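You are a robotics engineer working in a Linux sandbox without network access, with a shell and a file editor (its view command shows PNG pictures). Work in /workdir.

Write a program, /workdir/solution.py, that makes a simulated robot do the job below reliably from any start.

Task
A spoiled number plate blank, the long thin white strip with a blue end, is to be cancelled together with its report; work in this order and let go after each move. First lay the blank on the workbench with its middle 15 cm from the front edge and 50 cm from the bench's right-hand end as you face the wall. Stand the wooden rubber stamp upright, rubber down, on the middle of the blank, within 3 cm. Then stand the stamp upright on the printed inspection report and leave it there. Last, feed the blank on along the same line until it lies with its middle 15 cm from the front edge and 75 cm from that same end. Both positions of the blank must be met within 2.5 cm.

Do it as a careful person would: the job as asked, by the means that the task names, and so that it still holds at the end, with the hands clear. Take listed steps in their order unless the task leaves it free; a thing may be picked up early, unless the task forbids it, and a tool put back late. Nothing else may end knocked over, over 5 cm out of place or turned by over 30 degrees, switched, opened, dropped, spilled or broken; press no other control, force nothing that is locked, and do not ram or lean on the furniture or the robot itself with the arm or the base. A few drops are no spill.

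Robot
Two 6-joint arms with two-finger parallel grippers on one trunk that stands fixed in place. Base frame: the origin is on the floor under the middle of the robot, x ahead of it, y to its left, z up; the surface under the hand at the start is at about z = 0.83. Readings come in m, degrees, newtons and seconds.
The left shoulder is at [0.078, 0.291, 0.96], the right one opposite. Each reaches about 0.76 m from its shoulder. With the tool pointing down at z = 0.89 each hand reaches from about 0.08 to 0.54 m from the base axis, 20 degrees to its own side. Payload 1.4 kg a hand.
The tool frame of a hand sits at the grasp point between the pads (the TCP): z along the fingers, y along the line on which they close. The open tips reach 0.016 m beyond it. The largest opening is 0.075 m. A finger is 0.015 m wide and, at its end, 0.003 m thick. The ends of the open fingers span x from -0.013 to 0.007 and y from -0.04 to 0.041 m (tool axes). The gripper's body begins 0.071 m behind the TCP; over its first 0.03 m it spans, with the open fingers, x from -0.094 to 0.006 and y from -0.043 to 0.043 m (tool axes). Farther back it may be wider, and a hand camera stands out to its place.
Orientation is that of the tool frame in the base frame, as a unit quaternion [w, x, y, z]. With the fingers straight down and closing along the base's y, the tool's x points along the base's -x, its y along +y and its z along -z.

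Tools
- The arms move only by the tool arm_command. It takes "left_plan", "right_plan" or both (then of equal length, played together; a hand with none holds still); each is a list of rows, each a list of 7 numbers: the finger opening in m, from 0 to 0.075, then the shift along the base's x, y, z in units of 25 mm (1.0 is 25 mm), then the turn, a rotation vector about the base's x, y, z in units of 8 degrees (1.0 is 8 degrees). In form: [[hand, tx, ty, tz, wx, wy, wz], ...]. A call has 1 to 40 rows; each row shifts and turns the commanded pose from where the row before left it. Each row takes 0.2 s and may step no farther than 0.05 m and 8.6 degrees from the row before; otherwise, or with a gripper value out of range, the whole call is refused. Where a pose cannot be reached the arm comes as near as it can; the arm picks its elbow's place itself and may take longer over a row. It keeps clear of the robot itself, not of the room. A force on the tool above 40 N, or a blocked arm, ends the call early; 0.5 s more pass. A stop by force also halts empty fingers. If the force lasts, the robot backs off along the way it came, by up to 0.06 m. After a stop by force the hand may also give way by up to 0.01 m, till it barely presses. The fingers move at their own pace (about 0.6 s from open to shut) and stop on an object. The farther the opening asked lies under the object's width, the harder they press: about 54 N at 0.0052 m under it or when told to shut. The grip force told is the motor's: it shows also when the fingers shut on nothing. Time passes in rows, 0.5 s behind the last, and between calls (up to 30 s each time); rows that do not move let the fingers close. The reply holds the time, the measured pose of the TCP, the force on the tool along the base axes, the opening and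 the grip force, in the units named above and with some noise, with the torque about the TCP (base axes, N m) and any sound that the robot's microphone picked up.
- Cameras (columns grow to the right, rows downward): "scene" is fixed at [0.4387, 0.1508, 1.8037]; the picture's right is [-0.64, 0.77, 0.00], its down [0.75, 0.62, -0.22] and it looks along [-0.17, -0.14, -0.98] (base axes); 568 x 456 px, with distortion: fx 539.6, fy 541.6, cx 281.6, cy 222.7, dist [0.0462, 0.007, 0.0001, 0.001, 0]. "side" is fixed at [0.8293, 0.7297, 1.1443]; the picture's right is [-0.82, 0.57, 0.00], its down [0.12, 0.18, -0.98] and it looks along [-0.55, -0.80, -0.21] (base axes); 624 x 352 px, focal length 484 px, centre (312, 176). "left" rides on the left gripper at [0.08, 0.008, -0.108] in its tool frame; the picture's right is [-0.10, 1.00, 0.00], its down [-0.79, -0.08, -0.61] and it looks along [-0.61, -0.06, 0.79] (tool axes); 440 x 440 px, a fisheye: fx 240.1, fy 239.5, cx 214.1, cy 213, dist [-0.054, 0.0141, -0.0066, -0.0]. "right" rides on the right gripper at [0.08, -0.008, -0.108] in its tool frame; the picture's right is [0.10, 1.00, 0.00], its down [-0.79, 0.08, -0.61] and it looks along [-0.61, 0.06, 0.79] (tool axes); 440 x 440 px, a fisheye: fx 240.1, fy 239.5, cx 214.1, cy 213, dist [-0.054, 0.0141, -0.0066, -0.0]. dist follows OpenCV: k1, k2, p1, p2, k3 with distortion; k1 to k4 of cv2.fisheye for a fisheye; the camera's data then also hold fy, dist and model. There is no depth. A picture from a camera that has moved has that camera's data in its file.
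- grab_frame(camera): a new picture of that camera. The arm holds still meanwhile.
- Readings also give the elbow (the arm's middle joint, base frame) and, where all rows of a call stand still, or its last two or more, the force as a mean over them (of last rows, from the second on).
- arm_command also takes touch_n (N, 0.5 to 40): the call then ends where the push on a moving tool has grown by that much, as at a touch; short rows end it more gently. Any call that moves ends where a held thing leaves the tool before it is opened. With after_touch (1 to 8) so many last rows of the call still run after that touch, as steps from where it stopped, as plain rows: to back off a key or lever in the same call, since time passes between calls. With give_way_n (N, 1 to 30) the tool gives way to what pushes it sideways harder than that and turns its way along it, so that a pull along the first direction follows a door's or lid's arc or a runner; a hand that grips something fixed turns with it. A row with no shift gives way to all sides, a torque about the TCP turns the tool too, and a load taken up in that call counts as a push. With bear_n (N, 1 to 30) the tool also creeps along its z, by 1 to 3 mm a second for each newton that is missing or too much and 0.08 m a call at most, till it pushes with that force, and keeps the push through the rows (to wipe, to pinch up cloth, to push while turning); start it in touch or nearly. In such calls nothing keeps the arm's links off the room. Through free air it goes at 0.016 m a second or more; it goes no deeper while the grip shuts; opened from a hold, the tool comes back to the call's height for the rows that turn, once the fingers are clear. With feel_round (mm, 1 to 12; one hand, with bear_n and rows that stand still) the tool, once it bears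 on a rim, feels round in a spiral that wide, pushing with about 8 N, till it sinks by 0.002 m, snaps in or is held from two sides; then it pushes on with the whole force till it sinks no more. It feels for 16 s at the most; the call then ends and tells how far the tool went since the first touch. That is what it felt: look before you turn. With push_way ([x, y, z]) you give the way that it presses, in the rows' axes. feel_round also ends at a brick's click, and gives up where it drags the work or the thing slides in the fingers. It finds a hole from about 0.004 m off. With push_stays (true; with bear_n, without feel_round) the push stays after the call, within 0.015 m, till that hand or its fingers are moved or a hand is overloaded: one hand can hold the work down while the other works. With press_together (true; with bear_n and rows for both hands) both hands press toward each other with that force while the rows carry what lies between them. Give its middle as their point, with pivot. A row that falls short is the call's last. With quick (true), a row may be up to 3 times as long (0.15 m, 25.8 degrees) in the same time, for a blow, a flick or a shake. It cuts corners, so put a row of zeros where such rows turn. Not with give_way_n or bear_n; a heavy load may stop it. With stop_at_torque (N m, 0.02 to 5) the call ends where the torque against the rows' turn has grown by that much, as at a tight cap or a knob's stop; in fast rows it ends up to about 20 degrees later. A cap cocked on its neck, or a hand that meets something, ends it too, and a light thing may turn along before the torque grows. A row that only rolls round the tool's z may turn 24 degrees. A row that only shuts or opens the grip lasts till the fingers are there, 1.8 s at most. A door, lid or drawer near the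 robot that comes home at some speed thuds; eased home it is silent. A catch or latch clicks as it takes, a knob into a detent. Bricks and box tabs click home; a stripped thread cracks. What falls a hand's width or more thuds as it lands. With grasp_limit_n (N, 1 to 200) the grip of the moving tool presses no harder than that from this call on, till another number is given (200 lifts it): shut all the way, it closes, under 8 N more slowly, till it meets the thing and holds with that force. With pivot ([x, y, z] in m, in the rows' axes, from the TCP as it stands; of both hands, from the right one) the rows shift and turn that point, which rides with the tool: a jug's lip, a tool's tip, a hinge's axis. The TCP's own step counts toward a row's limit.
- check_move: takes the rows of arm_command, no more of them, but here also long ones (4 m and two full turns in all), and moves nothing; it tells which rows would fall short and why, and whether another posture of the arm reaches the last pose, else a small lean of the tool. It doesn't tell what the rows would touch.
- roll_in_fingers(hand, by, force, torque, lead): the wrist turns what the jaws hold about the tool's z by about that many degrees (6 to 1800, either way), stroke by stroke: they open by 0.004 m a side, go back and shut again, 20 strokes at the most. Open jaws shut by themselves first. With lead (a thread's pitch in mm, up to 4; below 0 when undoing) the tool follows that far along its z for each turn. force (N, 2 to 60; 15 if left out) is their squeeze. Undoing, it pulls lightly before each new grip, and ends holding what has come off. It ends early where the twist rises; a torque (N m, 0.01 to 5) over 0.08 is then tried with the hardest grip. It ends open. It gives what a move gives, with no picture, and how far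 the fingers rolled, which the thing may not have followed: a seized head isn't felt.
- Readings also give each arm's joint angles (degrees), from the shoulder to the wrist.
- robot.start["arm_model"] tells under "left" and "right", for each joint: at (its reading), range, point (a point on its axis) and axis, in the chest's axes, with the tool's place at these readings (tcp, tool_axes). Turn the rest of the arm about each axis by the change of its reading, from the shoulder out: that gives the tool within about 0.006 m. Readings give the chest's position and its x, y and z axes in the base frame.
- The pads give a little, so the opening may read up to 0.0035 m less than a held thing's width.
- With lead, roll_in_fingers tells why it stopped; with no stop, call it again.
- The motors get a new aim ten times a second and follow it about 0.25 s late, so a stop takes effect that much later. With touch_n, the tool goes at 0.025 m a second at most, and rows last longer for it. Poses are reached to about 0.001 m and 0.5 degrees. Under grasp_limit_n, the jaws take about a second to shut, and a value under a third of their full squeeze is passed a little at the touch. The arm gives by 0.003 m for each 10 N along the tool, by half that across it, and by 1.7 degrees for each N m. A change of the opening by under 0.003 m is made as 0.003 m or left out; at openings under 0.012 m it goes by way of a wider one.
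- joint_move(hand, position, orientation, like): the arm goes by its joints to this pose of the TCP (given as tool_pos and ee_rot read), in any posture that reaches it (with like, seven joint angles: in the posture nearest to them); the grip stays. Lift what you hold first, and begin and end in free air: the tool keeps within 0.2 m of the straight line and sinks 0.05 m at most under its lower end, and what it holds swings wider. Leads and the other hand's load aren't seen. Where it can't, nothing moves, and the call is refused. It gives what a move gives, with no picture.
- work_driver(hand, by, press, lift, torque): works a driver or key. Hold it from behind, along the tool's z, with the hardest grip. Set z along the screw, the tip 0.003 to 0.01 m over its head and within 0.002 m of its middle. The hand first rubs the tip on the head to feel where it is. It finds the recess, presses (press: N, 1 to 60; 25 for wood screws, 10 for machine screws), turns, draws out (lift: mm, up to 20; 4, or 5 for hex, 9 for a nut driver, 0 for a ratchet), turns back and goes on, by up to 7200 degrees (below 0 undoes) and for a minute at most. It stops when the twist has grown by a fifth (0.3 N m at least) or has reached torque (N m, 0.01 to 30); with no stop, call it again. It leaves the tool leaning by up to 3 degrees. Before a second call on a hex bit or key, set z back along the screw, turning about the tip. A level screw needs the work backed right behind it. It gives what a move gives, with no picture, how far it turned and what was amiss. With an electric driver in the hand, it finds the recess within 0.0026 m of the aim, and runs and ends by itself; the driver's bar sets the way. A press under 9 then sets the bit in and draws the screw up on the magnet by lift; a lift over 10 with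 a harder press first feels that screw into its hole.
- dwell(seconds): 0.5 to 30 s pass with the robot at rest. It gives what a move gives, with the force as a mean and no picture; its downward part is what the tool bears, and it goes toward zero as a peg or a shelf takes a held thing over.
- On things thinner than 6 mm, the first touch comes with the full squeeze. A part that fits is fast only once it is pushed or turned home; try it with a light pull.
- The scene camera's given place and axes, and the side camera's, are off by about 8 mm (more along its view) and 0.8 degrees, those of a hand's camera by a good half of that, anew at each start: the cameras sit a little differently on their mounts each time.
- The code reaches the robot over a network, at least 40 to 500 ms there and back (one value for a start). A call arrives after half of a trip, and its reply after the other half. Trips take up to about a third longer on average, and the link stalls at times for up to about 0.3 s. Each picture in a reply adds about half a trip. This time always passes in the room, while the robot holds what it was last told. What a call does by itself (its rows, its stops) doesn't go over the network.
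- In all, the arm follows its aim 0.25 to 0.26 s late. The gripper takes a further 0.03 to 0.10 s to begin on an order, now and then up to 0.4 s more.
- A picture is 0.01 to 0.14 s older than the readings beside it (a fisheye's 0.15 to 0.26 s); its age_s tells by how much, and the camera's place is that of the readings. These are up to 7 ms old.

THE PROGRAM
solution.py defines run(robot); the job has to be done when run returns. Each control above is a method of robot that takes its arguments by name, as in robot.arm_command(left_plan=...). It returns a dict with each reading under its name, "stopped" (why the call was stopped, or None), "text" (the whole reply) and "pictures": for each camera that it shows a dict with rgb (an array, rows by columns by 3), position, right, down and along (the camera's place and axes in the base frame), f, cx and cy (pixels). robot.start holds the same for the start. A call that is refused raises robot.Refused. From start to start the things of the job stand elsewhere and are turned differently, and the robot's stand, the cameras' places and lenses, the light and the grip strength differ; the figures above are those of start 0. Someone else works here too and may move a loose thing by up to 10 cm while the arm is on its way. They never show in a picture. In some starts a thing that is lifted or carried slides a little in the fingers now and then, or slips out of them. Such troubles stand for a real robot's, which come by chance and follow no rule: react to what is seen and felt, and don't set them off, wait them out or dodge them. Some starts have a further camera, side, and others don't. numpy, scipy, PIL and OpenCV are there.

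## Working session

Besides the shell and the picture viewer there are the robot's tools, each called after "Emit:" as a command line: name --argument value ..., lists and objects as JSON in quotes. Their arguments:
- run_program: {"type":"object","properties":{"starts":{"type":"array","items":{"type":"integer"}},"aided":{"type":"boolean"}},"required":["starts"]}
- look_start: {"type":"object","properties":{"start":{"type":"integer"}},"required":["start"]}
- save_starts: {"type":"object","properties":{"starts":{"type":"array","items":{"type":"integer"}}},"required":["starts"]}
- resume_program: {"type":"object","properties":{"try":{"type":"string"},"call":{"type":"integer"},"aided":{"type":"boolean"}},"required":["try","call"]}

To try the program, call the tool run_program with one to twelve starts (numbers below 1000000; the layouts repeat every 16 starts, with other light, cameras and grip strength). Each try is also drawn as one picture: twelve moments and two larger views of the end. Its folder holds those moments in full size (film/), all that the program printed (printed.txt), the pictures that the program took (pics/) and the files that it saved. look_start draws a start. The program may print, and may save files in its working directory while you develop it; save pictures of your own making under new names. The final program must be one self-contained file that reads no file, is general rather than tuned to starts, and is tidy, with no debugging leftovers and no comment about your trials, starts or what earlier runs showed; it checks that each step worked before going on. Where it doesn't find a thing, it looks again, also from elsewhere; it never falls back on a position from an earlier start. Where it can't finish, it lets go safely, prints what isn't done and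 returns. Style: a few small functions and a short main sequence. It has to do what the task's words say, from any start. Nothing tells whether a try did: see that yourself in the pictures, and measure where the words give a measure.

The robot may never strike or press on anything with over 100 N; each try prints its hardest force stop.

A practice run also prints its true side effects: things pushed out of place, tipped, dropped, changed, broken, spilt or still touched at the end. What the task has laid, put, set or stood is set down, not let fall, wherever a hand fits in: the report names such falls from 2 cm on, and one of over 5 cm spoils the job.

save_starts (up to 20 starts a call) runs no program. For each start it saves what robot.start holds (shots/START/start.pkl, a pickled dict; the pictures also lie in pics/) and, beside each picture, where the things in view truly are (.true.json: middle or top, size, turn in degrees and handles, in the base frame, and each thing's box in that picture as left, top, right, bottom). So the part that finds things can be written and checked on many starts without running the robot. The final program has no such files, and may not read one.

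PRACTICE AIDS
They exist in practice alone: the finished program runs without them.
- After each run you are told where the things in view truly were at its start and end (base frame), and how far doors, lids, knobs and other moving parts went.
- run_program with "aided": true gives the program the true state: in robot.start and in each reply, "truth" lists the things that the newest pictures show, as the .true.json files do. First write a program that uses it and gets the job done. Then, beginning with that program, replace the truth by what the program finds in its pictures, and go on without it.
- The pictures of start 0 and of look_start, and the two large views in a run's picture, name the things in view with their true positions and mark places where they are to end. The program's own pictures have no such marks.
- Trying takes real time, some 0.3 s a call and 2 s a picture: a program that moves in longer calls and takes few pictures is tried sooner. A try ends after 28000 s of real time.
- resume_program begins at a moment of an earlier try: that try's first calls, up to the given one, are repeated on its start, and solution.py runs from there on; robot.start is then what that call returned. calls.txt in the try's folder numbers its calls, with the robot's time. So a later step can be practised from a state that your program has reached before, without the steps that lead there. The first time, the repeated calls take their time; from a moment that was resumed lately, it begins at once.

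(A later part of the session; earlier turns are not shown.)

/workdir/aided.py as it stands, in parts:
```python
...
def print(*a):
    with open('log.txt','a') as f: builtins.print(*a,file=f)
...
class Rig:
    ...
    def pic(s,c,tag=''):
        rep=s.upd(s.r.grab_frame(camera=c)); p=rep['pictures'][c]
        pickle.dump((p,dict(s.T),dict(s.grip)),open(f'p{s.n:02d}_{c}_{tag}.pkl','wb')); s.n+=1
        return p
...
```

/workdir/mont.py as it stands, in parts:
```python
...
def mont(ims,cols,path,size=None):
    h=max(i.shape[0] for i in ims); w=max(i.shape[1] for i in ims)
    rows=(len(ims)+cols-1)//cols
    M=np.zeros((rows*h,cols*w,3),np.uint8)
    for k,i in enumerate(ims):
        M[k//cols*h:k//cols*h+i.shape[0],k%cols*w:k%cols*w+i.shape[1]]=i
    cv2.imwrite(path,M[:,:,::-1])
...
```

Emit:
run_program --starts '[0,1,2,3,4,5,7,8]' --aided true

```text
start 0: the program ran to its end; ended at 126 s after 105 calls; force stops 0; side effects: none; picture: runs/005_start0/film.png
truly, at the start (base frame, m): plate blank middle [0.378, -0.01, 0.831], turned -90.0 degrees; workbench top top [0.655, 0.1, 0.83], turned -90.0 degrees; rubber stamp middle [0.384, 0.311, 0.869], turned -90.0 degrees; report sheet middle [0.68, -0.12, 0.83], its own corners [[0.572, -0.267, 0.83], [0.782, -0.27, 0.831], [0.788, 0.026, 0.831], [0.578, 0.03, 0.83]], 100% lying open; workbench drawer lock middle [0.332, 0.172, 0.69], turned to 90.0 degrees (shut 0.0, open 90.0); pen middle [0.595, 0.15, 0.834], turned -85.0 degrees; workbench right drawer middle [0.51, -0.125, 0.654], slid to 0.0 (shut 0.0, open 0.44); diagnostic adapter middle [0.69, 0.17, 0.855], turned -82.0 degrees; car key middle [0.646, -0.333, 0.837], turned -10.0 degrees; computer power key middle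 [0.642, -0.445, 0.989], slid to -0.0 (shut 0.0, open 0.004)
truly, at the end (base frame, m): plate blank middle [0.445, 0.047, 0.831], turned -90.0 degrees; workbench top top [0.655, 0.1, 0.83], turned -90.0 degrees; rubber stamp middle [0.681, -0.119, 0.869], turned -140.0 degrees; report sheet middle [0.68, -0.12, 0.83], its own corners [[0.572, -0.267, 0.83], [0.782, -0.27, 0.831], [0.788, 0.026, 0.831], [0.578, 0.03, 0.83]], 100% lying open; computer power key middle [0.642, -0.445, 0.989], slid to -0.0 (shut 0.0, open 0.004); car key middle [0.646, -0.333, 0.837], turned -10.0 degrees; pen middle [0.595, 0.15, 0.834], turned -85.0 degrees; socket middle [0.62, -0.57, 0.849], turned -90.0 degrees; workbench drawer lock middle [0.332, 0.172, 0.69], turned to 90.0 degrees (shut 0.0, open 90.0); small computer middle [0.75, -0.445, 0.99], turned -90.0 degrees; tread gauge middle [0.614, 0.61, 0.836], turned -60.0 degrees; socket middle [0.62, -0.63, 0.849], turned -70.0 degrees; adapter dock middle [0.72, 0.33, 0.846], turned -90.0 degrees
truly, parts that move: workbench drawer lock turns from 0 (shut) to 90 (open) degrees: 90 at the start, 90 to 90 on the way, 90 at the end; workbench right drawer slides from 0 (shut) to 440 (open) mm: 0 at the start, 0 to 0 on the way, 0 at the end; computer power key slides from 0 (shut) to 4 (open) mm: -0 at the start, -0 to -0 on the way, -0 at the end; workbench left drawer slides from 0 (shut) to 440 (open) mm: 0 at the start, 0 to 0 on the way, 0 at the end; workbench right door turns from 0 (shut) to 105 (open) degrees: 0 at the start, 0 to 0 on the way, 0 at the end; sanitiser pump slides from 0 (shut) to 13 (open) mm: -0 at the start, -0 to -0 on the way, -0 at the end; remote power key slides from 0 (shut) to 4 (open) mm: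 -0 at the start, -0 to -0 on the way, -0 at the end

start 1: the program ran to its end; ended at 171 s after 115 calls; force stops 0; side effects: none; picture: runs/005_start1/film.png
truly, at the start (base frame, m): plate blank middle [0.528, -0.04, 0.831], turned -90.0 degrees; workbench top top [0.705, 0.15, 0.83], turned -90.0 degrees; rubber stamp middle [0.522, 0.398, 0.869], turned -90.0 degrees; report sheet middle [0.73, -0.07, 0.83], its own corners [[0.622, -0.217, 0.83], [0.832, -0.22, 0.831], [0.838, 0.076, 0.831], [0.628, 0.08, 0.83]], 100% lying open; workbench drawer lock middle [0.382, 0.222, 0.69], turned to 90.0 degrees (shut 0.0, open 90.0); pen middle [0.645, 0.2, 0.834], turned -85.0 degrees; workbench right drawer middle [0.56, -0.075, 0.654], slid to 0.0 (shut 0.0, open 0.44)
truly, at the end (base frame, m): plate blank middle [0.49, 0.096, 0.831], turned -90.0 degrees; workbench top top [0.705, 0.15, 0.83], turned -90.0 degrees; rubber stamp middle [0.692, -0.084, 0.869], turned -149.0 degrees; report sheet middle [0.73, -0.07, 0.83], its own corners [[0.622, -0.217, 0.83], [0.832, -0.221, 0.831], [0.837, 0.076, 0.831], [0.628, 0.08, 0.83]], 100% lying open; computer power key middle [0.692, -0.395, 0.989], slid to -0.0 (shut 0.0, open 0.004); workbench drawer lock middle [0.382, 0.222, 0.69], turned to 90.0 degrees (shut 0.0, open 90.0); pen middle [0.645, 0.2, 0.834], turned -85.0 degrees; socket middle [0.67, -0.52, 0.849], turned -90.0 degrees; car key middle [0.696, -0.283, 0.837], turned -10.0 degrees; socket middle [0.67, -0.58, 0.849], turned -70.0 degrees
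truly, parts that move: workbench drawer lock turns from 0 (shut) to 90 (open) degrees: 90 at the start, 90 to 90 on the way, 90 at the end; workbench right drawer slides from 0 (shut) to 440 (open) mm: 0 at the start, 0 to 0 on the way, 0 at the end; computer power key slides from 0 (shut) to 4 (open) mm: -0 at the start, -0 to -0 on the way, -0 at the end; sanitiser pump slides from 0 (shut) to 13 (open) mm: -0 at the start, -0 to -0 on the way, -0 at the end; workbench left drawer slides from 0 (shut) to 440 (open) mm: 0 at the start, 0 to 0 on the way, 0 at the end; remote power key slides from 0 (shut) to 4 (open) mm: -0 at the start, -0 to -0 on the way, -0 at the end

start 2: the program ran to its end; ended at 129 s after 109 calls; force stops 0; side effects: none; picture: runs/005_start2/film.png
truly, at the start (base frame, m): plate blank middle [0.391, -0.062, 0.831], turned -90.0 degrees; workbench top top [0.605, 0.1, 0.83], turned -90.0 degrees; rubber stamp middle [0.457, 0.275, 0.869], turned -90.0 degrees; report sheet middle [0.63, -0.12, 0.83], its own corners [[0.522, -0.267, 0.83], [0.732, -0.27, 0.831], [0.738, 0.026, 0.831], [0.528, 0.03, 0.83]], 100% lying open; workbench drawer lock middle [0.282, 0.172, 0.69], turned to 90.0 degrees (shut 0.0, open 90.0); pen middle [0.545, 0.15, 0.834], turned -85.0 degrees; computer power key middle [0.592, -0.445, 0.989], slid to -0.0 (shut 0.0, open 0.004); socket middle [0.57, -0.57, 0.849], turned -90.0 degrees; socket middle [0.57, -0.63, 0.849], turned -70.0 degrees; diagnostic adapter middle [0.64, 0.17, 0.855], turned -82.0 degrees; car key middle [0.596, -0.333, 0.837], turned -10.0 degrees; socket middle [0.63, -0.57, 0.849], turned -50.0 degrees; socket middle [0.63, -0.63, 0.849], turned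 -30.0 degrees; small computer middle [0.7, -0.445, 0.99], turned -90.0 degrees
truly, at the end (base frame, m): plate blank middle [0.394, 0.048, 0.831], turned -90.0 degrees; workbench top top [0.605, 0.1, 0.83], turned -90.0 degrees; rubber stamp middle [0.634, -0.119, 0.869], turned -142.0 degrees; report sheet middle [0.63, -0.12, 0.83], its own corners [[0.523, -0.267, 0.83], [0.732, -0.27, 0.831], [0.738, 0.027, 0.831], [0.528, 0.03, 0.83]], 100% lying open; computer power key middle [0.592, -0.445, 0.989], slid to -0.0 (shut 0.0, open 0.004); car key middle [0.596, -0.333, 0.837], turned -10.0 degrees; pen middle [0.545, 0.15, 0.834], turned -85.0 degrees; socket middle [0.57, -0.57, 0.849], turned -90.0 degrees; small computer middle [0.7, -0.445, 0.99], turned -90.0 degrees; adapter dock middle [0.67, 0.33, 0.846], turned -90.0 degrees; tread gauge middle [0.564, 0.61, 0.836], turned -60.0 degrees; socket middle [0.57, -0.63, 0.849], turned -70.0 degrees; diagnostic adapter middle [0.64, 0.17, 0.855], turned -82.0 degrees; socket middle [0.63, -0.57, 0.849], turned -50.0 degrees; remote control middle [0.67, 0.47, 0.838], turned -90.0 degrees; workbench left drawer middle [0.46, 0.462, 0.654], slid to 0.0 (shut 0.0, open 0.44)
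truly, parts that move: workbench drawer lock turns from 0 (shut) to 90 (open) degrees: 90 at the start, 90 to 90 on the way, 90 at the end; computer power key slides from 0 (shut) to 4 (open) mm: -0 at the start, -0 to -0 on the way, -0 at the end; workbench left drawer slides from 0 (shut) to 440 (open) mm: 0 at the start, 0 to 0 on the way, 0 at the end; workbench right drawer slides from 0 (shut) to 440 (open) mm: 0 at the start, 0 to 0 on the way, 0 at the end; sanitiser pump slides from 0 (shut) to 13 (open) mm: -0 at the start, -0 to -0 on the way, -0 at the end; remote power key slides from 0 (shut) to 4 (open) mm: -0 at the start, -0 to -0 on the way, -0 at the end

start 3: the program ran to its end; ended at 122 s after 89 calls; force stops 0; side effects: none; picture: runs/005_start3/film.png
truly, at the start (base frame, m): plate blank middle [0.472, -0.074, 0.831], turned -90.0 degrees; workbench top top [0.655, 0.15, 0.83], turned -90.0 degrees; rubber stamp middle [0.511, 0.258, 0.869], turned -90.0 degrees; report sheet middle [0.68, -0.07, 0.83], its own corners [[0.572, -0.217, 0.83], [0.782, -0.22, 0.831], [0.788, 0.076, 0.831], [0.578, 0.08, 0.83]], 100% lying open; workbench drawer lock middle [0.332, 0.222, 0.69], turned to 90.0 degrees (shut 0.0, open 90.0); pen middle [0.595, 0.2, 0.834], turned -85.0 degrees; car key middle [0.646, -0.283, 0.837], turned -10.0 degrees; computer power key middle [0.642, -0.395, 0.989], slid to -0.0 (shut 0.0, open 0.004); diagnostic adapter middle [0.69, 0.22, 0.855], turned -82.0 degrees; workbench right drawer middle [0.51, -0.075, 0.654], slid to 0.0 (shut 0.0, open 0.44)
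truly, at the end (base frame, m): plate blank middle [0.44, 0.091, 0.831], turned -90.0 degrees; workbench top top [0.655, 0.15, 0.83], turned -90.0 degrees; rubber stamp middle [0.682, -0.072, 0.869], turned -132.0 degrees; report sheet middle [0.68, -0.07, 0.83], its own corners [[0.573, -0.217, 0.83], [0.783, -0.22, 0.831], [0.787, 0.077, 0.831], [0.578, 0.08, 0.83]], 100% lying open; computer power key middle [0.642, -0.395, 0.989], slid to -0.0 (shut 0.0, open 0.004); pen middle [0.595, 0.2, 0.834], turned -85.0 degrees; socket middle [0.62, -0.52, 0.849], turned -90.0 degrees; car key middle [0.646, -0.283, 0.837], turned -10.0 degrees; workbench drawer lock middle [0.332, 0.222, 0.69], turned to 90.0 degrees (shut 0.0, open 90.0); socket middle [0.62, -0.58, 0.849], turned -70.0 degrees; small computer middle [0.75, -0.395, 0.99], turned -90.0 degrees; socket middle [0.68, -0.52, 0.849], turned -50.0 degrees; diagnostic adapter middle [0.69, 0.22, 0.855], turned -82.0 degrees; adapter dock middle [0.72, 0.38, 0.846], turned -90.0 degrees
truly, parts that move: workbench drawer lock turns from 0 (shut) to 90 (open) degrees: 90 at the start, 90 to 90 on the way, 90 at the end; computer power key slides from 0 (shut) to 4 (open) mm: -0 at the start, -0 to -0 on the way, -0 at the end; workbench right drawer slides from 0 (shut) to 440 (open) mm: 0 at the start, 0 to 0 on the way, 0 at the end; sanitiser pump slides from 0 (shut) to 13 (open) mm: -0 at the start, -0 to -0 on the way, -0 at the end; workbench left drawer slides from 0 (shut) to 440 (open) mm: 0 at the start, 0 to 0 on the way, 0 at the end; remote power key slides from 0 (shut) to 4 (open) mm: -0 at the start, -0 to -0 on the way, -0 at the end

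start 4: the program ran to its end; ended at 164 s after 118 calls; force stops 0; side effects: none; picture: runs/005_start4/film.png
truly, at the start (base frame, m): plate blank middle [0.405, -0.027, 0.831], turned -90.0 degrees; workbench top top [0.655, 0.1, 0.83], turned -90.0 degrees; rubber stamp middle [0.533, 0.205, 0.869], turned -90.0 degrees; report sheet middle [0.68, -0.12, 0.83], its own corners [[0.572, -0.267, 0.83], [0.782, -0.27, 0.831], [0.788, 0.026, 0.831], [0.578, 0.03, 0.83]], 100% lying open; workbench drawer lock middle [0.332, 0.172, 0.69], turned to 90.0 degrees (shut 0.0, open 90.0); pen middle [0.595, 0.15, 0.834], turned -85.0 degrees; workbench right drawer middle [0.51, -0.125, 0.654], slid to 0.0 (shut 0.0, open 0.44); car key middle [0.646, -0.333, 0.837], turned -10.0 degrees
truly, at the end (base frame, m): plate blank middle [0.442, 0.042, 0.831], turned -91.0 degrees; workbench top top [0.655, 0.1, 0.83], turned -90.0 degrees; rubber stamp middle [0.679, -0.116, 0.869], turned -131.0 degrees; report sheet middle [0.68, -0.12, 0.83], its own corners [[0.572, -0.267, 0.83], [0.782, -0.271, 0.831], [0.788, 0.026, 0.831], [0.578, 0.03, 0.83]], 100% lying open; computer power key middle [0.642, -0.445, 0.989], slid to -0.0 (shut 0.0, open 0.004); car key middle [0.646, -0.333, 0.837], turned -10.0 degrees; pen middle [0.595, 0.15, 0.834], turned -85.0 degrees; workbench drawer lock middle [0.332, 0.172, 0.69], turned to 90.0 degrees (shut 0.0, open 90.0); socket middle [0.62, -0.57, 0.849], turned -90.0 degrees; tread gauge middle [0.614, 0.61, 0.836], turned -60.0 degrees; small computer middle [0.75, -0.445, 0.99], turned -90.0 degrees; adapter dock middle [0.72, 0.33, 0.846], turned -90.0 degrees; workbench left drawer middle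 [0.51, 0.462, 0.654], slid to 0.0 (shut 0.0, open 0.44); diagnostic adapter middle [0.69, 0.17, 0.855], turned -82.0 degrees; socket middle [0.62, -0.63, 0.849], turned -70.0 degrees
truly, parts that move: workbench drawer lock turns from 0 (shut) to 90 (open) degrees: 90 at the start, 90 to 90 on the way, 90 at the end; workbench right drawer slides from 0 (shut) to 440 (open) mm: 0 at the start, 0 to 0 on the way, 0 at the end; computer power key slides from 0 (shut) to 4 (open) mm: -0 at the start, -0 to -0 on the way, -0 at the end; workbench left drawer slides from 0 (shut) to 440 (open) mm: 0 at the start, 0 to 0 on the way, 0 at the end; sanitiser pump slides from 0 (shut) to 13 (open) mm: -0 at the start, -0 to -0 on the way, -0 at the end; remote power key slides from 0 (shut) to 4 (open) mm: -0 at the start, -0 to -0 on the way, -0 at the end

start 5: the program ran to its end; ended at 141 s after 122 calls; force stops 0; side effects: none; picture: runs/005_start5/film.png
truly, at the start (base frame, m): plate blank middle [0.494, -0.041, 0.831], turned -90.0 degrees; workbench top top [0.705, 0.1, 0.83], turned -90.0 degrees; rubber stamp middle [0.507, 0.326, 0.869], turned -90.0 degrees; report sheet middle [0.73, -0.12, 0.83], its own corners [[0.622, -0.267, 0.83], [0.832, -0.27, 0.831], [0.838, 0.026, 0.831], [0.628, 0.03, 0.83]], 100% lying open; workbench drawer lock middle [0.382, 0.172, 0.69], turned to 90.0 degrees (shut 0.0, open 90.0); pen middle [0.645, 0.15, 0.834], turned -85.0 degrees; workbench right drawer middle [0.56, -0.125, 0.654], slid to 0.0 (shut 0.0, open 0.44)
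truly, at the end (base frame, m): plate blank middle [0.491, 0.048, 0.831], turned -90.0 degrees; workbench top top [0.705, 0.1, 0.83], turned -90.0 degrees; rubber stamp middle [0.705, -0.13, 0.869], turned -138.0 degrees; report sheet middle [0.73, -0.12, 0.83], its own corners [[0.622, -0.267, 0.83], [0.832, -0.27, 0.831], [0.838, 0.026, 0.831], [0.628, 0.03, 0.83]], 100% lying open; computer power key middle [0.692, -0.445, 0.989], slid to -0.0 (shut 0.0, open 0.004); workbench drawer lock middle [0.382, 0.172, 0.69], turned to 90.0 degrees (shut 0.0, open 90.0); car key middle [0.696, -0.333, 0.837], turned -10.0 degrees; pen middle [0.645, 0.15, 0.834], turned -85.0 degrees; socket middle [0.67, -0.57, 0.849], turned -90.0 degrees
truly, parts that move: workbench drawer lock turns from 0 (shut) to 90 (open) degrees: 90 at the start, 90 to 90 on the way, 90 at the end; workbench right drawer slides from 0 (shut) to 440 (open) mm: 0 at the start, 0 to 0 on the way, 0 at the end; computer power key slides from 0 (shut) to 4 (open) mm: -0 at the start, -0 to -0 on the way, -0 at the end; sanitiser pump slides from 0 (shut) to 13 (open) mm: -0 at the start, -0 to -0 on the way, -0 at the end; workbench left drawer slides from 0 (shut) to 440 (open) mm: 0 at the start, 0 to 0 on the way, 0 at the end; remote power key slides from 0 (shut) to 4 (open) mm: -0 at the start, -0 to -0 on the way, -0 at the end

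start 7: the program ran to its end; ended at 140 s after 103 calls; force stops 0; side effects: none; picture: runs/005_start7/film.png
truly, at the start (base frame, m): plate blank middle [0.41, -0.076, 0.831], turned -90.0 degrees; workbench top top [0.705, 0.1, 0.83], turned -90.0 degrees; rubber stamp middle [0.497, 0.236, 0.869], turned -90.0 degrees; report sheet middle [0.73, -0.12, 0.83], its own corners [[0.622, -0.267, 0.83], [0.832, -0.27, 0.831], [0.838, 0.026, 0.831], [0.628, 0.03, 0.83]], 100% lying open; workbench drawer lock middle [0.382, 0.172, 0.69], turned to 90.0 degrees (shut 0.0, open 90.0); pen middle [0.645, 0.15, 0.834], turned -85.0 degrees; workbench right drawer middle [0.56, -0.125, 0.654], slid to 0.0 (shut 0.0, open 0.44)
truly, at the end (base frame, m): plate blank middle [0.493, 0.045, 0.831], turned -90.0 degrees; workbench top top [0.705, 0.1, 0.83], turned -90.0 degrees; rubber stamp middle [0.712, -0.13, 0.869], turned -129.0 degrees; report sheet middle [0.73, -0.12, 0.83], its own corners [[0.622, -0.267, 0.83], [0.832, -0.27, 0.831], [0.838, 0.027, 0.831], [0.628, 0.03, 0.83]], 100% lying open; computer power key middle [0.692, -0.445, 0.989], slid to -0.0 (shut 0.0, open 0.004); workbench drawer lock middle [0.382, 0.172, 0.69], turned to 90.0 degrees (shut 0.0, open 90.0); car key middle [0.696, -0.333, 0.837], turned -10.0 degrees; pen middle [0.645, 0.15, 0.834], turned -85.0 degrees; socket middle [0.67, -0.57, 0.849], turned -90.0 degrees
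truly, parts that move: workbench drawer lock turns from 0 (shut) to 90 (open) degrees: 90 at the start, 90 to 90 on the way, 90 at the end; workbench right drawer slides from 0 (shut) to 440 (open) mm: 0 at the start, 0 to 0 on the way, 0 at the end; computer power key slides from 0 (shut) to 4 (open) mm: -0 at the start, -0 to -0 on the way, -0 at the end; workbench left drawer slides from 0 (shut) to 440 (open) mm: 0 at the start, 0 to 0 on the way, 0 at the end; workbench right door turns from 0 (shut) to 105 (open) degrees: 0 at the start, 0 to 0 on the way, 0 at the end; remote power key slides from 0 (shut) to 4 (open) mm: -0 at the start, -0 to -0 on the way, -0 at the end; sanitiser pump slides from 0 (shut) to 13 (open) mm: -0 at the start, -0 to -0 on the way, -0 at the end

start 8: the program ran to its end; ended at 170 s after 127 calls; force stops 0; side effects: none; picture: runs/005_start8/film.png
truly, at the start (base frame, m): plate blank middle [0.445, 0.06, 0.831], turned -90.0 degrees; workbench top top [0.705, 0.1, 0.83], turned -90.0 degrees; rubber stamp middle [0.538, 0.372, 0.869], turned -90.0 degrees; report sheet middle [0.73, -0.12, 0.83], its own corners [[0.622, -0.267, 0.83], [0.832, -0.27, 0.831], [0.838, 0.027, 0.831], [0.628, 0.03, 0.83]], 100% lying open; workbench drawer lock middle [0.382, 0.172, 0.69], turned to 90.0 degrees (shut 0.0, open 90.0); pen middle [0.645, 0.15, 0.834], turned -85.0 degrees
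truly, at the end (base frame, m): plate blank middle [0.491, 0.047, 0.831], turned -90.0 degrees; workbench top top [0.705, 0.1, 0.83], turned -90.0 degrees; rubber stamp middle [0.704, -0.129, 0.869], turned -147.0 degrees; report sheet middle [0.73, -0.12, 0.83], its own corners [[0.622, -0.267, 0.83], [0.832, -0.27, 0.831], [0.838, 0.027, 0.831], [0.628, 0.03, 0.83]], 100% lying open; computer power key middle [0.692, -0.445, 0.989], slid to -0.0 (shut 0.0, open 0.004); workbench drawer lock middle [0.382, 0.172, 0.69], turned to 90.0 degrees (shut 0.0, open 90.0); car key middle [0.696, -0.333, 0.837], turned -10.0 degrees; pen middle [0.645, 0.15, 0.834], turned -85.0 degrees; socket middle [0.67, -0.57, 0.849], turned -90.0 degrees
truly, parts that move: workbench drawer lock turns from 0 (shut) to 90 (open) degrees: 90 at the start, 90 to 90 on the way, 90 at the end; computer power key slides from 0 (shut) to 4 (open) mm: -0 at the start, -0 to -0 on the way, -0 at the end; workbench right drawer slides from 0 (shut) to 440 (open) mm: 0 at the start, 0 to 0 on the way, 0 at the end; workbench left drawer slides from 0 (shut) to 440 (open) mm: 0 at the start, 0 to 0 on the way, 0 at the end; sanitiser pump slides from 0 (shut) to 13 (open) mm: -0 at the start, -0 to -0 on the way, -0 at the end; workbench right door turns from 0 (shut) to 105 (open) degrees: 0 at the start, 0 to 0 on the way, 0 at the end; remote power key slides from 0 (shut) to 4 (open) mm: -0 at the start, -0 to -0 on the way, -0 at the end
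```

```bash
cd /workdir; for d in runs/005_*; do echo == $d; grep -E "stopped|BLANK|STAMP" $d/log.txt | sed -e 's/err.*stopped/stopped/' | cut -c1-120 | tr '\n' ';' ; echo; grep moved $d/log.txt | grep -v -E "plate blank|rubber stamp" | head -3; python3 - $d <<'E'
import re,sys,numpy as np
L=open(sys.argv[1]+'/log.txt').read().split('\n')
for i,l in enumerate(L):
    if 'moved rubber' in l and re.search(r'w 0\.07',L[i+1]): print('  FREE',l,'|',L[i+1][:40])
    if 'moved plate' in l and not re.search(r' 0\.8[345]\d* *\] err',L[i+1]): print('  FREE',l,'|',L[i+1][:40])
E
done
```

```text
== runs/005_start0
BLANK [-0.062  0.19 ] -90.0;BLANK [-0.005  0.007] -89.0;STAMP [ 0.007 -0.017];STAMP [0.001 0.001];BLANK [-0.005 -0.243] -89.0;BLANK [ 0.003 -0.012] -90.0;BLANK [ 0.005 -0.003] -90.0;
== runs/005_start1
BLANK [0.038 0.11 ] -90.0;BLANK [0.    0.004] -91.0;STAMP [ 0.009 -0.001];STAMP [0.003  0.0001];BLANK [ 0.    -0.246] -91.0;BLANK [ 0.001 -0.016] -90.0;BLANK [ 0.    -0.004] -90.0;
== runs/005_start2
BLANK [0.001 0.138] -90.0;BLANK [0.001 0.001] -90.0;STAMP [ 0.011 -0.001];STAMP [0.004 0.001];BLANK [ 0.001 -0.249] -90.0;BLANK [ 0.    -0.011] -90.0;BLANK [ 0.004 -0.002] -90.0;
== runs/005_start3
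BLANK [0.032 0.076] -90.0;BLANK [0.004 0.005] -90.0;STAMP [ 0.008 -0.009];STAMP [ 0.002 -0.002];BLANK [ 0.004 -0.245] -90.0;BLANK [-0.    -0.009] -90.0;
== runs/005_start4
BLANK [-0.035  0.173] -90.0;BLANK [0.003 0.014] -91.0;BLANK [0.005 0.004] -91.0;STAMP [0.013 0.02 ];STAMP [-0.001  0.004];BLANK [ 0.005 -0.246] -91.0;BLANK [-0.002 -0.017] -90.0;BLANK [ 0.002 -0.008] -91.0;
== runs/005_start5
BLANK [0.004 0.159] -90.0;BLANK [0.004 0.013] -90.0;BLANK [0.005 0.006] -89.0;STAMP [ 0.009 -0.004];STAMP [ 0.0028 -0.0025];BLANK [ 0.005 -0.244] -89.0;BLANK [-0.002 -0.012] -90.0;BLANK [ 0.001 -0.002] -90.0;
== runs/005_start7
BLANK [-0.08   0.124] -90.0;BLANK [0.002 0.001] -90.0;STAMP [0.008 0.005];STAMP [ 0.0098 -0.0025];BLANK [ 0.002 -0.249] -90.0;BLANK [-0.002 -0.014] -89.0;BLANK [ 0.003 -0.005] -90.0;
== runs/005_start8
BLANK [-0.045  0.26 ] -90.0;BLANK [-0.002  0.013] -91.0;BLANK [0.003 0.004] -90.0;STAMP [0.005 0.009];STAMP [ 0.0018 -0.0015];BLANK [ 0.003 -0.246] -90.0;BLANK [ 0.001 -0.017] -90.0;BLANK [ 0.001 -0.003] -90.0;
```

```bash
cd /workdir; cat > vis.py <<'E'
import numpy as np, cv2, pickle, glob
def project(pic,P):
    d=np.asarray(P,float)-pic['position']; x,y,z=d@pic['right'],d@pic['down'],d@pic['along']
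    k=np.r_[pic.get('dist',[]),np.zeros(5)]
    if pic.get('model')=='fisheye':
        r=np.hypot(x,y)+1e-9; t=np.arctan2(r,z); s=t*(1+k[0]*t**2+k[1]*t**4+k[2]*t**6+k[3]*t**8)/r
        a,b,ok=x*s,y*s,t<1.2
    else:
        ok=z>0.05; z=np.maximum(z,0.05); x,y=x/z,y/z; q=x*x+y*y; s=1+k[0]*q+k[1]*q*q+k[4]*q**3
        a,b=x*s+2*k[2]*x*y+k[3]*(q+2*x*x),y*s+k[2]*(q+2*y*y)+2*k[3]*x*y
    return np.where(ok,pic['cx']+pic['f']*a,-9),np.where(ok,pic['cy']+pic.get('fy',pic['f'])*b,-9)
def load(pat):
    return [(f,*pickle.load(open(f,'rb'))) for f in sorted(glob.glob('/workdir/runs/'+pat+'.pkl'))]
def crop(pic,P,half,size=200):
    u,v=project(pic,P); r=half*pic['f']/np.linalg.norm(np.array(P)-pic['position']); s=size/2/r
    M=np.array([[s,0,size/2-s*u],[0,s,size/2-s*v]]); return cv2.warpAffine(pic['rgb'],M,(size,size),flags=cv2.INTER_CUBIC),M
E
python3 - <<'E'
from vis import *; from mont import mont
ims=[]
for s in [0,1,2,3,4,5,7,8]:
    for pat,i in [('scene_park',0),('left_park',0),('left_stamp',0),('left_pre',0),('left_at',0),('left_placed',0),('right_pre',0),('right_placed',-1)]:
        f,p,T,g=load(f'005_start{s}/p*_{pat}')[i]
        im,M=crop(p,T['rubber stamp']['centre'],0.07,170); ims.append(im)
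mont(ims,8,'/tmp/v.png')
E
```

```text
(no output)
```

View /tmp/v.png

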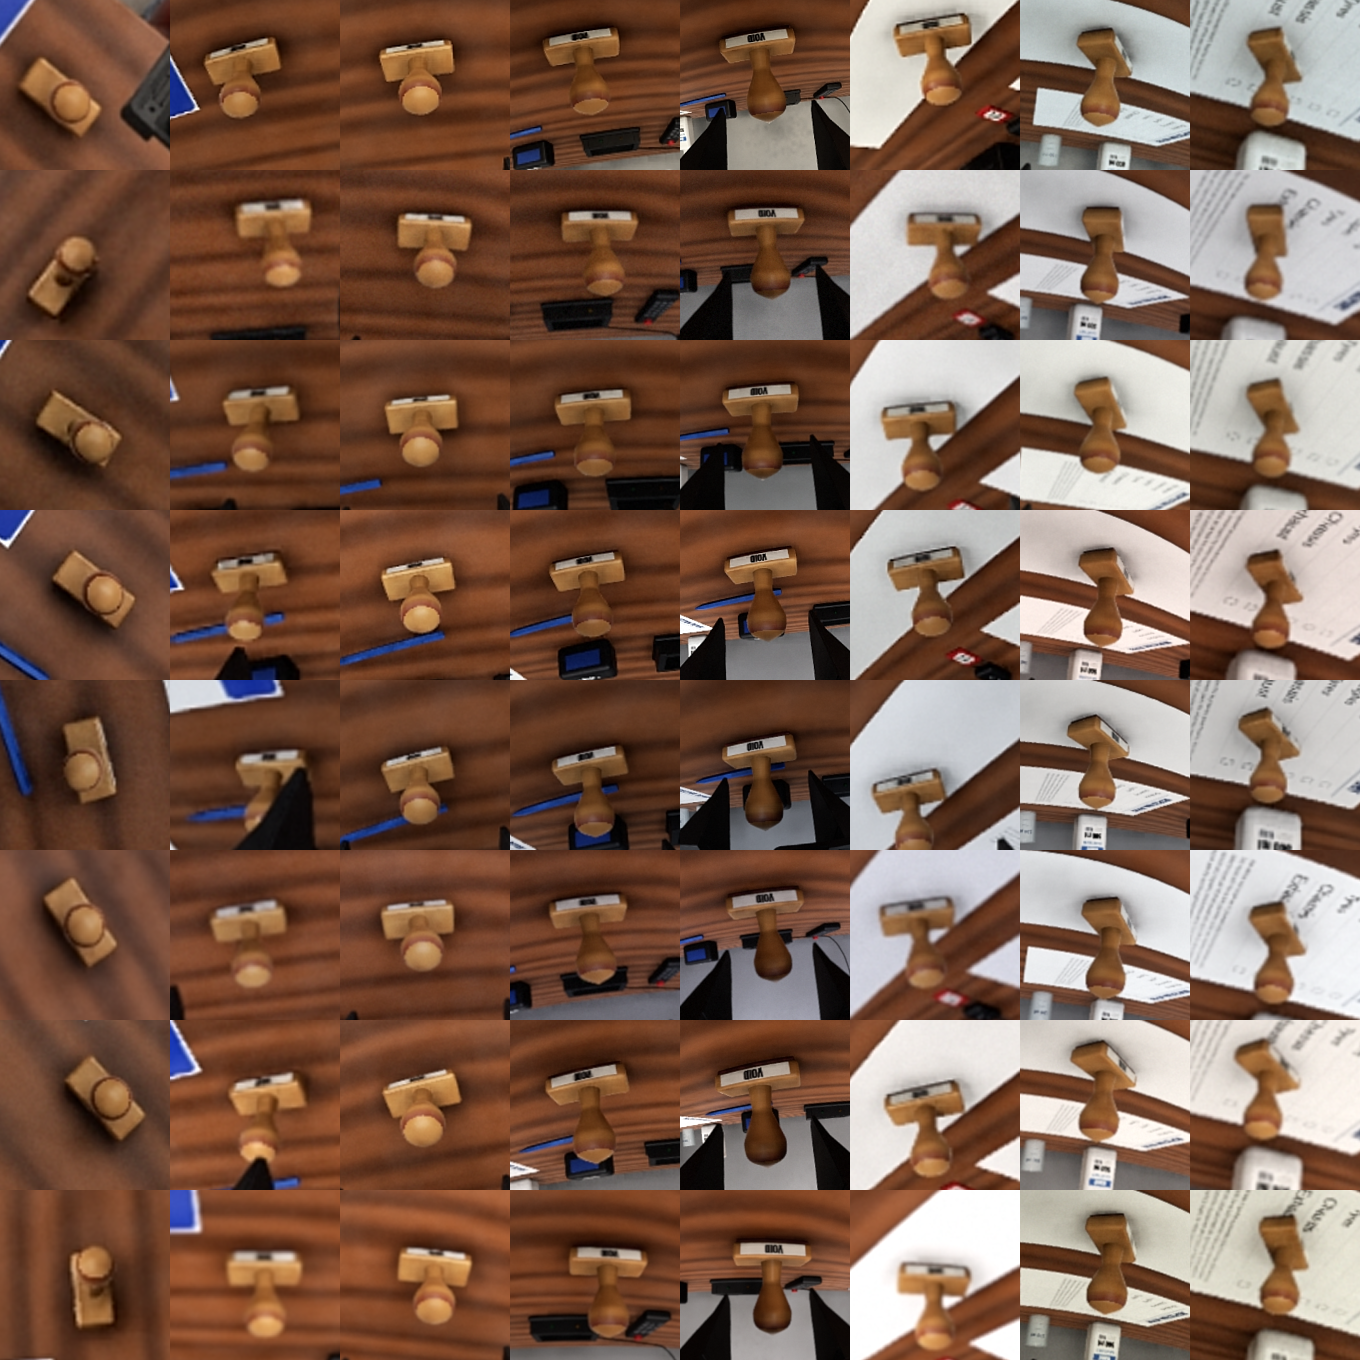

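```bash
cd /workdir; cat >> vis.py <<'E'
def colours(pic):
    rgb=cv2.GaussianBlur(pic['rgb'].astype(np.float32),(0,0),0.7)+2
    r,g,b=rgb[...,0],rgb[...,1],rgb[...,2]
    sat=(r-b)/(r+b)
    brown=(sat>0.25)&(r>1.25*g)&(g>b)&(r>50)
    wood=np.median(rgb[brown],0); s0=np.median(sat[brown])
    pale=(np.abs(sat)<0.4*s0)&(g>1.7*wood[1])
    white=np.median(rgb[pale&(g>=np.percentile(g[pale],60))],0)
    n=np.cross(wood,white); n/=np.linalg.norm(n); n*=np.sign(n[1])
    yel=(rgb@n)/(np.linalg.norm(rgb,axis=2)+15)
    return wood,white,s0,sat,yel
E
python3 - <<'E'
from vis import *; from mont import mont
ims=[]
for s in [0,1,4,5,7,8]:
    for pat,i in [('scene_park',0),('left_park',0),('left_stamp',0),('left_pre',0),('left_at',0),('left_placed',0),('right_pre',0),('right_placed',-1)]:
        f,p,T,g=load(f'005_start{s}/p*_{pat}')[i]
        wood,white,s0,sat,yel=colours(p)
        if pat in('scene_park','left_pre'): print(s,pat,wood.round(),white.round(),round(s0,2))
        q=dict(p); q['rgb']=cv2.applyColorMap(np.clip((yel+0.03)/0.15*255,0,255).astype(np.uint8),cv2.COLORMAP_JET)[...,::-1].copy()
        im,M=crop(q,T['rubber stamp']['centre'],0.1,150); ims.append(im)
mont(ims,8,'/tmp/v.png')
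E
```

```text
0 scene_park [119.  72.  48.] [248. 242. 235.] 0.42
0 left_pre [101.  58.  33.] [186. 183. 175.] 0.51
1 scene_park [93. 55. 36.] [221. 221. 219.] 0.44
1 left_pre [101.  58.  36.] [164. 163. 164.] 0.48
4 scene_park [86. 53. 36.] [211. 214. 220.] 0.41
4 left_pre [88. 53. 34.] [186. 188. 195.] 0.45
5 scene_park [107.  65.  45.] [223. 223. 225.] 0.41
5 left_pre [108.  62.  42.] [173. 173. 185.] 0.44
7 scene_park [105.  65.  43.] [228. 226. 222.] 0.41
7 left_pre [115.  66.  41.] [219. 214. 214.] 0.49
8 scene_park [103.  60.  37.] [234. 231. 226.] 0.48
8 left_pre [116.  65.  39.] [183. 178. 178.] 0.51
```

View /tmp/v.png

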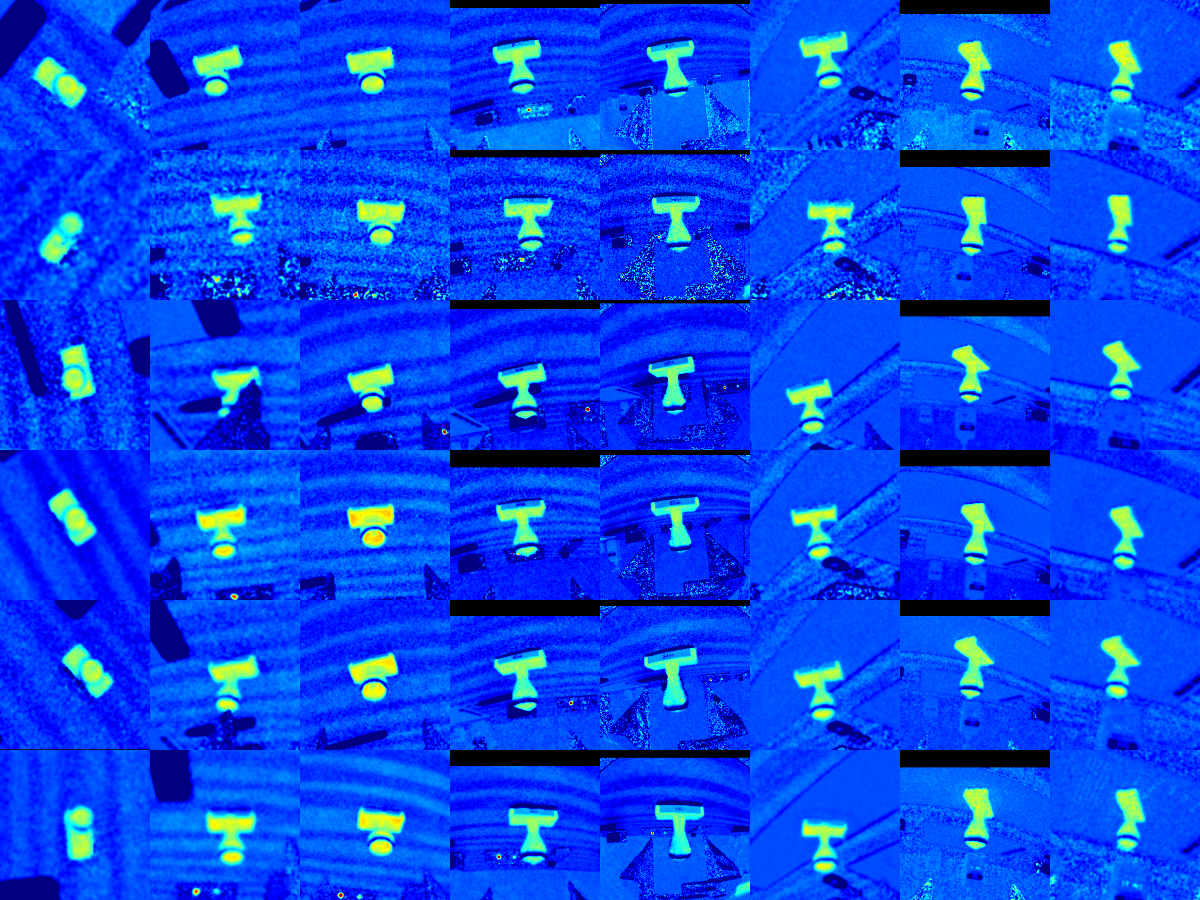

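```bash
cd /workdir; cat > vis2.py <<'E'
import numpy as np, cv2
from vis import project, load, crop
CELL=0.002; ORIGIN=np.array([0.1,-0.95]); GRID=ORIGIN+CELL*np.moveaxis(np.mgrid[:450,:850],0,-1)
def ramp(v,lo,hi): return np.clip((v-lo)/(hi-lo),0,1).astype(np.float32)
def unit(a): return np.array([np.cos(a),np.sin(a)])
def cross(u): return np.array([-u[1],u[0]])
class View:
    def __init__(s,pic,z):
        s.pic,s.z=pic,z
        rgb=cv2.GaussianBlur(pic['rgb'].astype(np.float32),(0,0),0.7)+2
        r,g,b=np.moveaxis(rgb,2,0); warm=(r-b)/(r+b)
        brown=(warm>0.25)&(r>1.25*g)&(g>b)&(r>50)
        wood=np.median(rgb[brown],0); w0=np.median(warm[brown])
        pale=(np.abs(warm)<0.4*w0)&(g>1.7*wood[1])
        white=np.median(rgb[pale&(g>=np.percentile(g[pale],60))],0)
        w1=(white[0]-white[2])/(white[0]+white[2]); warm=(warm-w1)/(w0-w1)
        n=np.cross(wood,white); n/=np.linalg.norm(n)*np.sign(n[1])
        yel=(rgb@n)/(np.linalg.norm(rgb,axis=2)+15)
        lit=ramp(rgb.max(2)/wood[0],0.25,0.45)
        s.wood=ramp(warm,0.4,0.7)*lit*ramp(-np.abs(yel),-0.05,-0.03)
        s.tan=ramp(yel,0.015,0.04)*ramp(warm,0.4,0.7)*lit
        s.pale=ramp(g/white[1],0.45,0.7)*ramp(-np.abs(warm),-0.55,-0.35)
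        s.blue=ramp(-warm,0.25,0.5)*ramp(b/white[2],0.25,0.4)
        s.floor=ramp(-warm,-0.7,-0.4)*lit
    def at(s,layer,xy):
        u,v=project(s.pic,np.concatenate([xy,np.full(xy.shape[:-1]+(1,),s.z)],-1))
        return cv2.remap(layer,u.astype(np.float32),v.astype(np.float32),cv2.INTER_LINEAR)
def trace(view,layer,a,b,out,reach):
    t=np.linspace(0,1,max(8,int(np.linalg.norm(b-a)/0.005)))[:,None]; d=np.arange(-reach-0.01,reach+0.0101,0.001)
    base=a+t*(b-a); prof=view.at(layer,base[:,None]+d[None,:,None]*out)
    k=np.r_[np.arange(1,11)[::-1]**0.3,0,-np.arange(1,11)**0.3][::1]; k=np.r_[np.arange(1,11),0,-np.arange(10,0,-1)]/55
    win=np.lib.stride_tricks.sliding_window_view(prof,21,axis=1); resp=win@k
    i=resp.argmax(1); w=win[np.arange(len(i)),i]
    good=(w[:,:7].mean(1)>0.5)&(w[:,-7:].mean(1)<-0.5)
    return (base+d[10+i][:,None]*out)[good]
def fit_line(pts,tol=0.003):
    best=np.zeros(len(pts),bool); rng=np.random.default_rng(0)
    for i,j in rng.integers(len(pts),size=(150,2)):
        d=pts[j]-pts[i]
        if np.linalg.norm(d)>0.04:
            near=np.abs((pts-pts[i])@cross(d))<tol*np.linalg.norm(d)
            if near.sum()>best.sum(): best=near
    p=pts[best]; c=p.mean(0); u=np.linalg.svd(p-c,full_matrices=False)[2][0]
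    return c,u*np.sign(u[1]),best.sum()
def front_edge(view,y0,y1):
    L=view.floor-view.wood
    pts=trace(view,L,np.array([0.32,y0]),np.array([0.32,y1]),np.array([1.,0]),0.16)
    return fit_line(pts) if len(pts)>10 else None
def right_end(view,c,u):
    n=-cross(u); o=c+u*(-0.7-c[1])/u[1]
    pts=trace(view,view.floor-view.wood,o+0.02*n,o+0.2*n,u,0.2)
    if len(pts)<10: return None
    return c+u*np.median((pts-c)@u)
def find_rect(view,size,angles,on):
    white=np.maximum(view.pale,view.blue); L=white-view.wood
    G=GRID[::3,::3]; top=view.at(L,G)*on(G); best=(-1,)
    loc=3*CELL*np.moveaxis(np.mgrid[-50:51,-50:51],0,-1)
    for a in np.radians(angles):
        u=unit(a); e=np.maximum(np.abs(loc@u)-size[0]/2,np.abs(loc@cross(u))-size[1]/2)
        k=(e<0)/(e<0).sum()-((e>0.004)&(e<0.02))/((e>0.004)&(e<0.02)).sum()
        sc=cv2.filter2D(top.astype(np.float32),-1,k/2,borderType=cv2.BORDER_CONSTANT); i=np.unravel_index(sc.argmax(),sc.shape)
        if sc[i]>best[0]: best=(sc[i],G[i],u)
    sc,c,u=best
    for reach in (0.025,0.01):
        n=cross(u); A=[]; B=[]; cnt=[]
        for out,along,half,span in ((u,n,size[0]/2,size[1]/2),(-u,n,size[0]/2,size[1]/2),(n,u,size[1]/2,size[0]/2),(-n,u,size[1]/2,size[0]/2)):
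            p=trace(view,L,c+out*half-along*span*0.85,c+out*half+along*span*0.85,out,reach)-c; cnt.append(len(p))
            if len(p)>=5:
                e=p@out-half; w=1/np.sqrt(len(p))
                A+=[w*np.c_[np.tile(out,(len(p),1)),p@-cross(out)]]; B+=[w*e]
        if not A: return None
        x=np.linalg.lstsq(np.vstack(A+[0.01*np.eye(3)]),np.r_[np.concatenate(B),0,0,0],rcond=None)[0]
        c=c+x[:2]; u=unit(np.arctan2(u[1],u[0])+x[2])
    return c,u,sc,cnt,[b.sum()/np.sqrt(len(b)) for b in B]
E
python3 - <<'E'
from vis2 import *
import time
np.set_printoptions(suppress=True,precision=1,linewidth=200)
for d in ['004_start6']+[f'005_start{s}' for s in [0,1,2,3,4,5,7,8]]:
    print(d)
    f,p,T,g=load(d+'/p*_right_corner')[0]; top=T['workbench top']['top']; F=top[0]-.365; E=top[1]-.8
    v=View(p,0.83); c,u,n=front_edge(v,-0.8,-0.3); k=right_end(v,c,u); print('   corner',(k-[F,E])*1000,round(np.degrees(u[0]),1),n,end=' |')
    v=View(load(d+'/p*_scene_park')[0][1],0.83); c,u,n=front_edge(v,-0.6,0.4); k=right_end(v,c,u); print(' scene front',round((c[0]-F)*1000),round(np.degrees(u[0]),1),n,None if k is None else (k-[F,E])*1000)
    on=lambda G:(G[...,0]>F-0.01)&(G[...,0]<F+0.7)&(G[...,1]>E)
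    for pat in ['scene_park','scene_end','right_blank','left_blank']:
        L=load(d+'/p*_'+pat)
        if not L: continue
        print('    ',pat,end='')
        for f,p,T,g in (L[:2] if 'right' in pat else L[-1:]):
            t=time.time(); v=View(p,0.831); c,u,sc,cnt,res=find_rect(v,(0.52,0.11),range(60,121,3),on); B=T['plate blank']
            print(' ',(c-B['centre'][:2])*1000,round(np.degrees(np.arctan2(u[1],u[0]))-180-B['yaw'],1),'%.2f'%sc,np.array(res)*1000,end=';')
        print()
print(time.time()-t)
E
```

```text
004_start6
   corner [-12.9  20.9] 4.4 50 | scene front 12 0.4 163 None
     scene_park  [9.8 8.4] -0.5 0.97 [-2.1 -2.1  0.9  0.8];
     right_blank  [-6.3 -0.3] -4.4 0.91 [-3.2 -3.7 -0.9 -0.7];  [-5.8  1.5] -4.3 0.94 [-1.6 -1.7 -0.5 -0.3];
     left_blank  [-19.4  13.6] 1.9 0.90 [-8.4 -8.3 -1.9 -1.9];
005_start0
   corner [-6.5 11. ] 2.3 49 | scene front 164 -0.0 97 None
     scene_park  [18.7 -3.4] 0.0 0.94 [-0.2 -0.4  1.   1. ];
     scene_end  [18.3 -4.3] -0.3 0.93 [-0.  -0.2  1.   1. ];
     right_blank  [-14.9   8.3] -2.6 0.95 [-1.6 -1.7 -0.7 -0.6];  [-6.7 12.5] -2.4 0.92 [0.1 0.1 0.6 0.5];
     left_blank  [-16.4  11.1] 4.0 0.94 [-3.6 -3.7 -2.1 -2.1];
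005_start1
   corner [-6.  -1.1] 2.9 41 | scene front -8 0.8 130 None
     scene_park  [ -9.2 -13.5] -0.5 0.92 [1.2 1.1 1.6 1.8];
     scene_end  [ -7.8 -13.4] -0.6 0.91 [1.  1.  1.8 1.7];
     right_blank  [12.7 -7.9] -2.4 0.90 [5.2 5.4 4.1 4. ];  [  6.7 -11.5] -1.3 0.97 [1.7 1.8 2.1 2.2];
     left_blank  [ 4.3 13.9] 2.3 0.93 [5.6 5.4 3.3 3.4];
005_start2
   corner [ 10.2 -12. ] -1.4 55 | scene front 212 0.4 95 None
     scene_park  [3.7 4.3] -0.4 0.97 [1.  1.  1.3 1.1];
     scene_end  [4.3 3.7] -0.6 0.94 [1.  1.  1.2 1.3];
     right_blank  [0.5 7.6] 1.7 0.92 [4.  4.  2.3 2.3];  [4.  4.3] 1.5 0.92 [3.5 3.2 2.5 2.4];
     left_blank  [  2.2 -19.7] -2.6 0.91 [8.4 8.3 3.4 3.4];
005_start3
   corner [-3.5 -2. ] 2.5 42 | scene front -9 0.3 126 [-12.1   5. ]
     scene_park  [-10.5   5.8] -0.2 0.95 [1.9 2.  1.3 1. ];
     scene_end  [-9.3  6.3] 0.3 0.95 [2.  2.  1.3 1.7];
     right_blank  [11.6  9.5] -2.7 0.97 [3.5 3.6 3.1 3. ];  [8.3 3.3] -1.9 0.96 [0.4 0.7 1.8 1.9];
     left_blank  [-3. -6.] 1.8 0.96 [1.7 1.7 0.3 0.1];
005_start4
   corner [8.7 7. ] -1.0 50 | scene front 173 -0.2 98 None
     scene_park  [-0.1 -3.3] 0.2 0.95 [3.7 3.3 1.9 1.9];
     scene_end  [ 0.2 -2.9] 0.7 0.98 [3.  2.9 1.8 1.8];
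     right_blank  [  2.5 -19.8] 2.6 0.94 [-5.9 -5.8 -1.5 -1.6];  [ -0.1 -11.1] 2.1 0.90 [-6.8 -6.4 -1.8 -1.7];
     left_blank  [ 23.3 -48.5] 3.8 0.73 [0.1 7.  6.9];
005_start5
   corner [ -1.6 -11. ] 2.5 56 | scene front 4 -0.7 126 [ 11.1 -16. ]
     scene_park  [  1.7 -10.3] 0.7 0.91 [3.2 3.3 2.  2. ];
     scene_end  [ 0.5 -9.7] 0.8 0.88 [3. 3. 2. 2.];
     right_blank  [19.8 22.8] -4.9 0.76 [10.   6.4  6.1];  [17.1 13.8] -2.3 0.84 [9.1 9.6 4.7 4.8];
     left_blank  [-16.  -31.1] 5.2 0.95 [1.2 1.7 0.1 0.2];
005_start7
   corner [-20.1   3.5] 3.6 48 | scene front 108 0.4 97 None
     scene_park  [-19.2   7.1] -0.1 0.74 [3.  2.8 2.  1.9];
     scene_end  [-18.2   8. ] 0.1 0.89 [3.  2.9 2.  2. ];
     right_blank  [  1.  -18.3] -2.3 0.92 [7.2 7.3 2.6 2.6];  [ -5.8 -14.3] -2.4 0.95 [4.8 4.9 1.5 1.6];
     left_blank  [11.6 -7.3] 4.5 0.72 [0.1 6.9 7. ];
005_start8
   corner [-4.9 14. ] 1.8 48 | scene front 13 -0.9 115 None
     scene_park  [10.9 -2.8] 0.6 0.94 [1.2 1.  1.5 1.4];
     scene_end  [10.9 -2.6] 0.3 0.98 [1.1 1.1 1.5 1.5];
     right_blank  [-8.9 16.2] -1.6 0.98 [3.  2.7 1.1 1. ];  [-8.1 16.9] -2.2 0.96 [3.2 3.3 1.2 1.2];
     left_blank  [ 24.7 -14.5] -3.2 0.71 [10.  10.   7.9  7.9];
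0.07435154914855957
```

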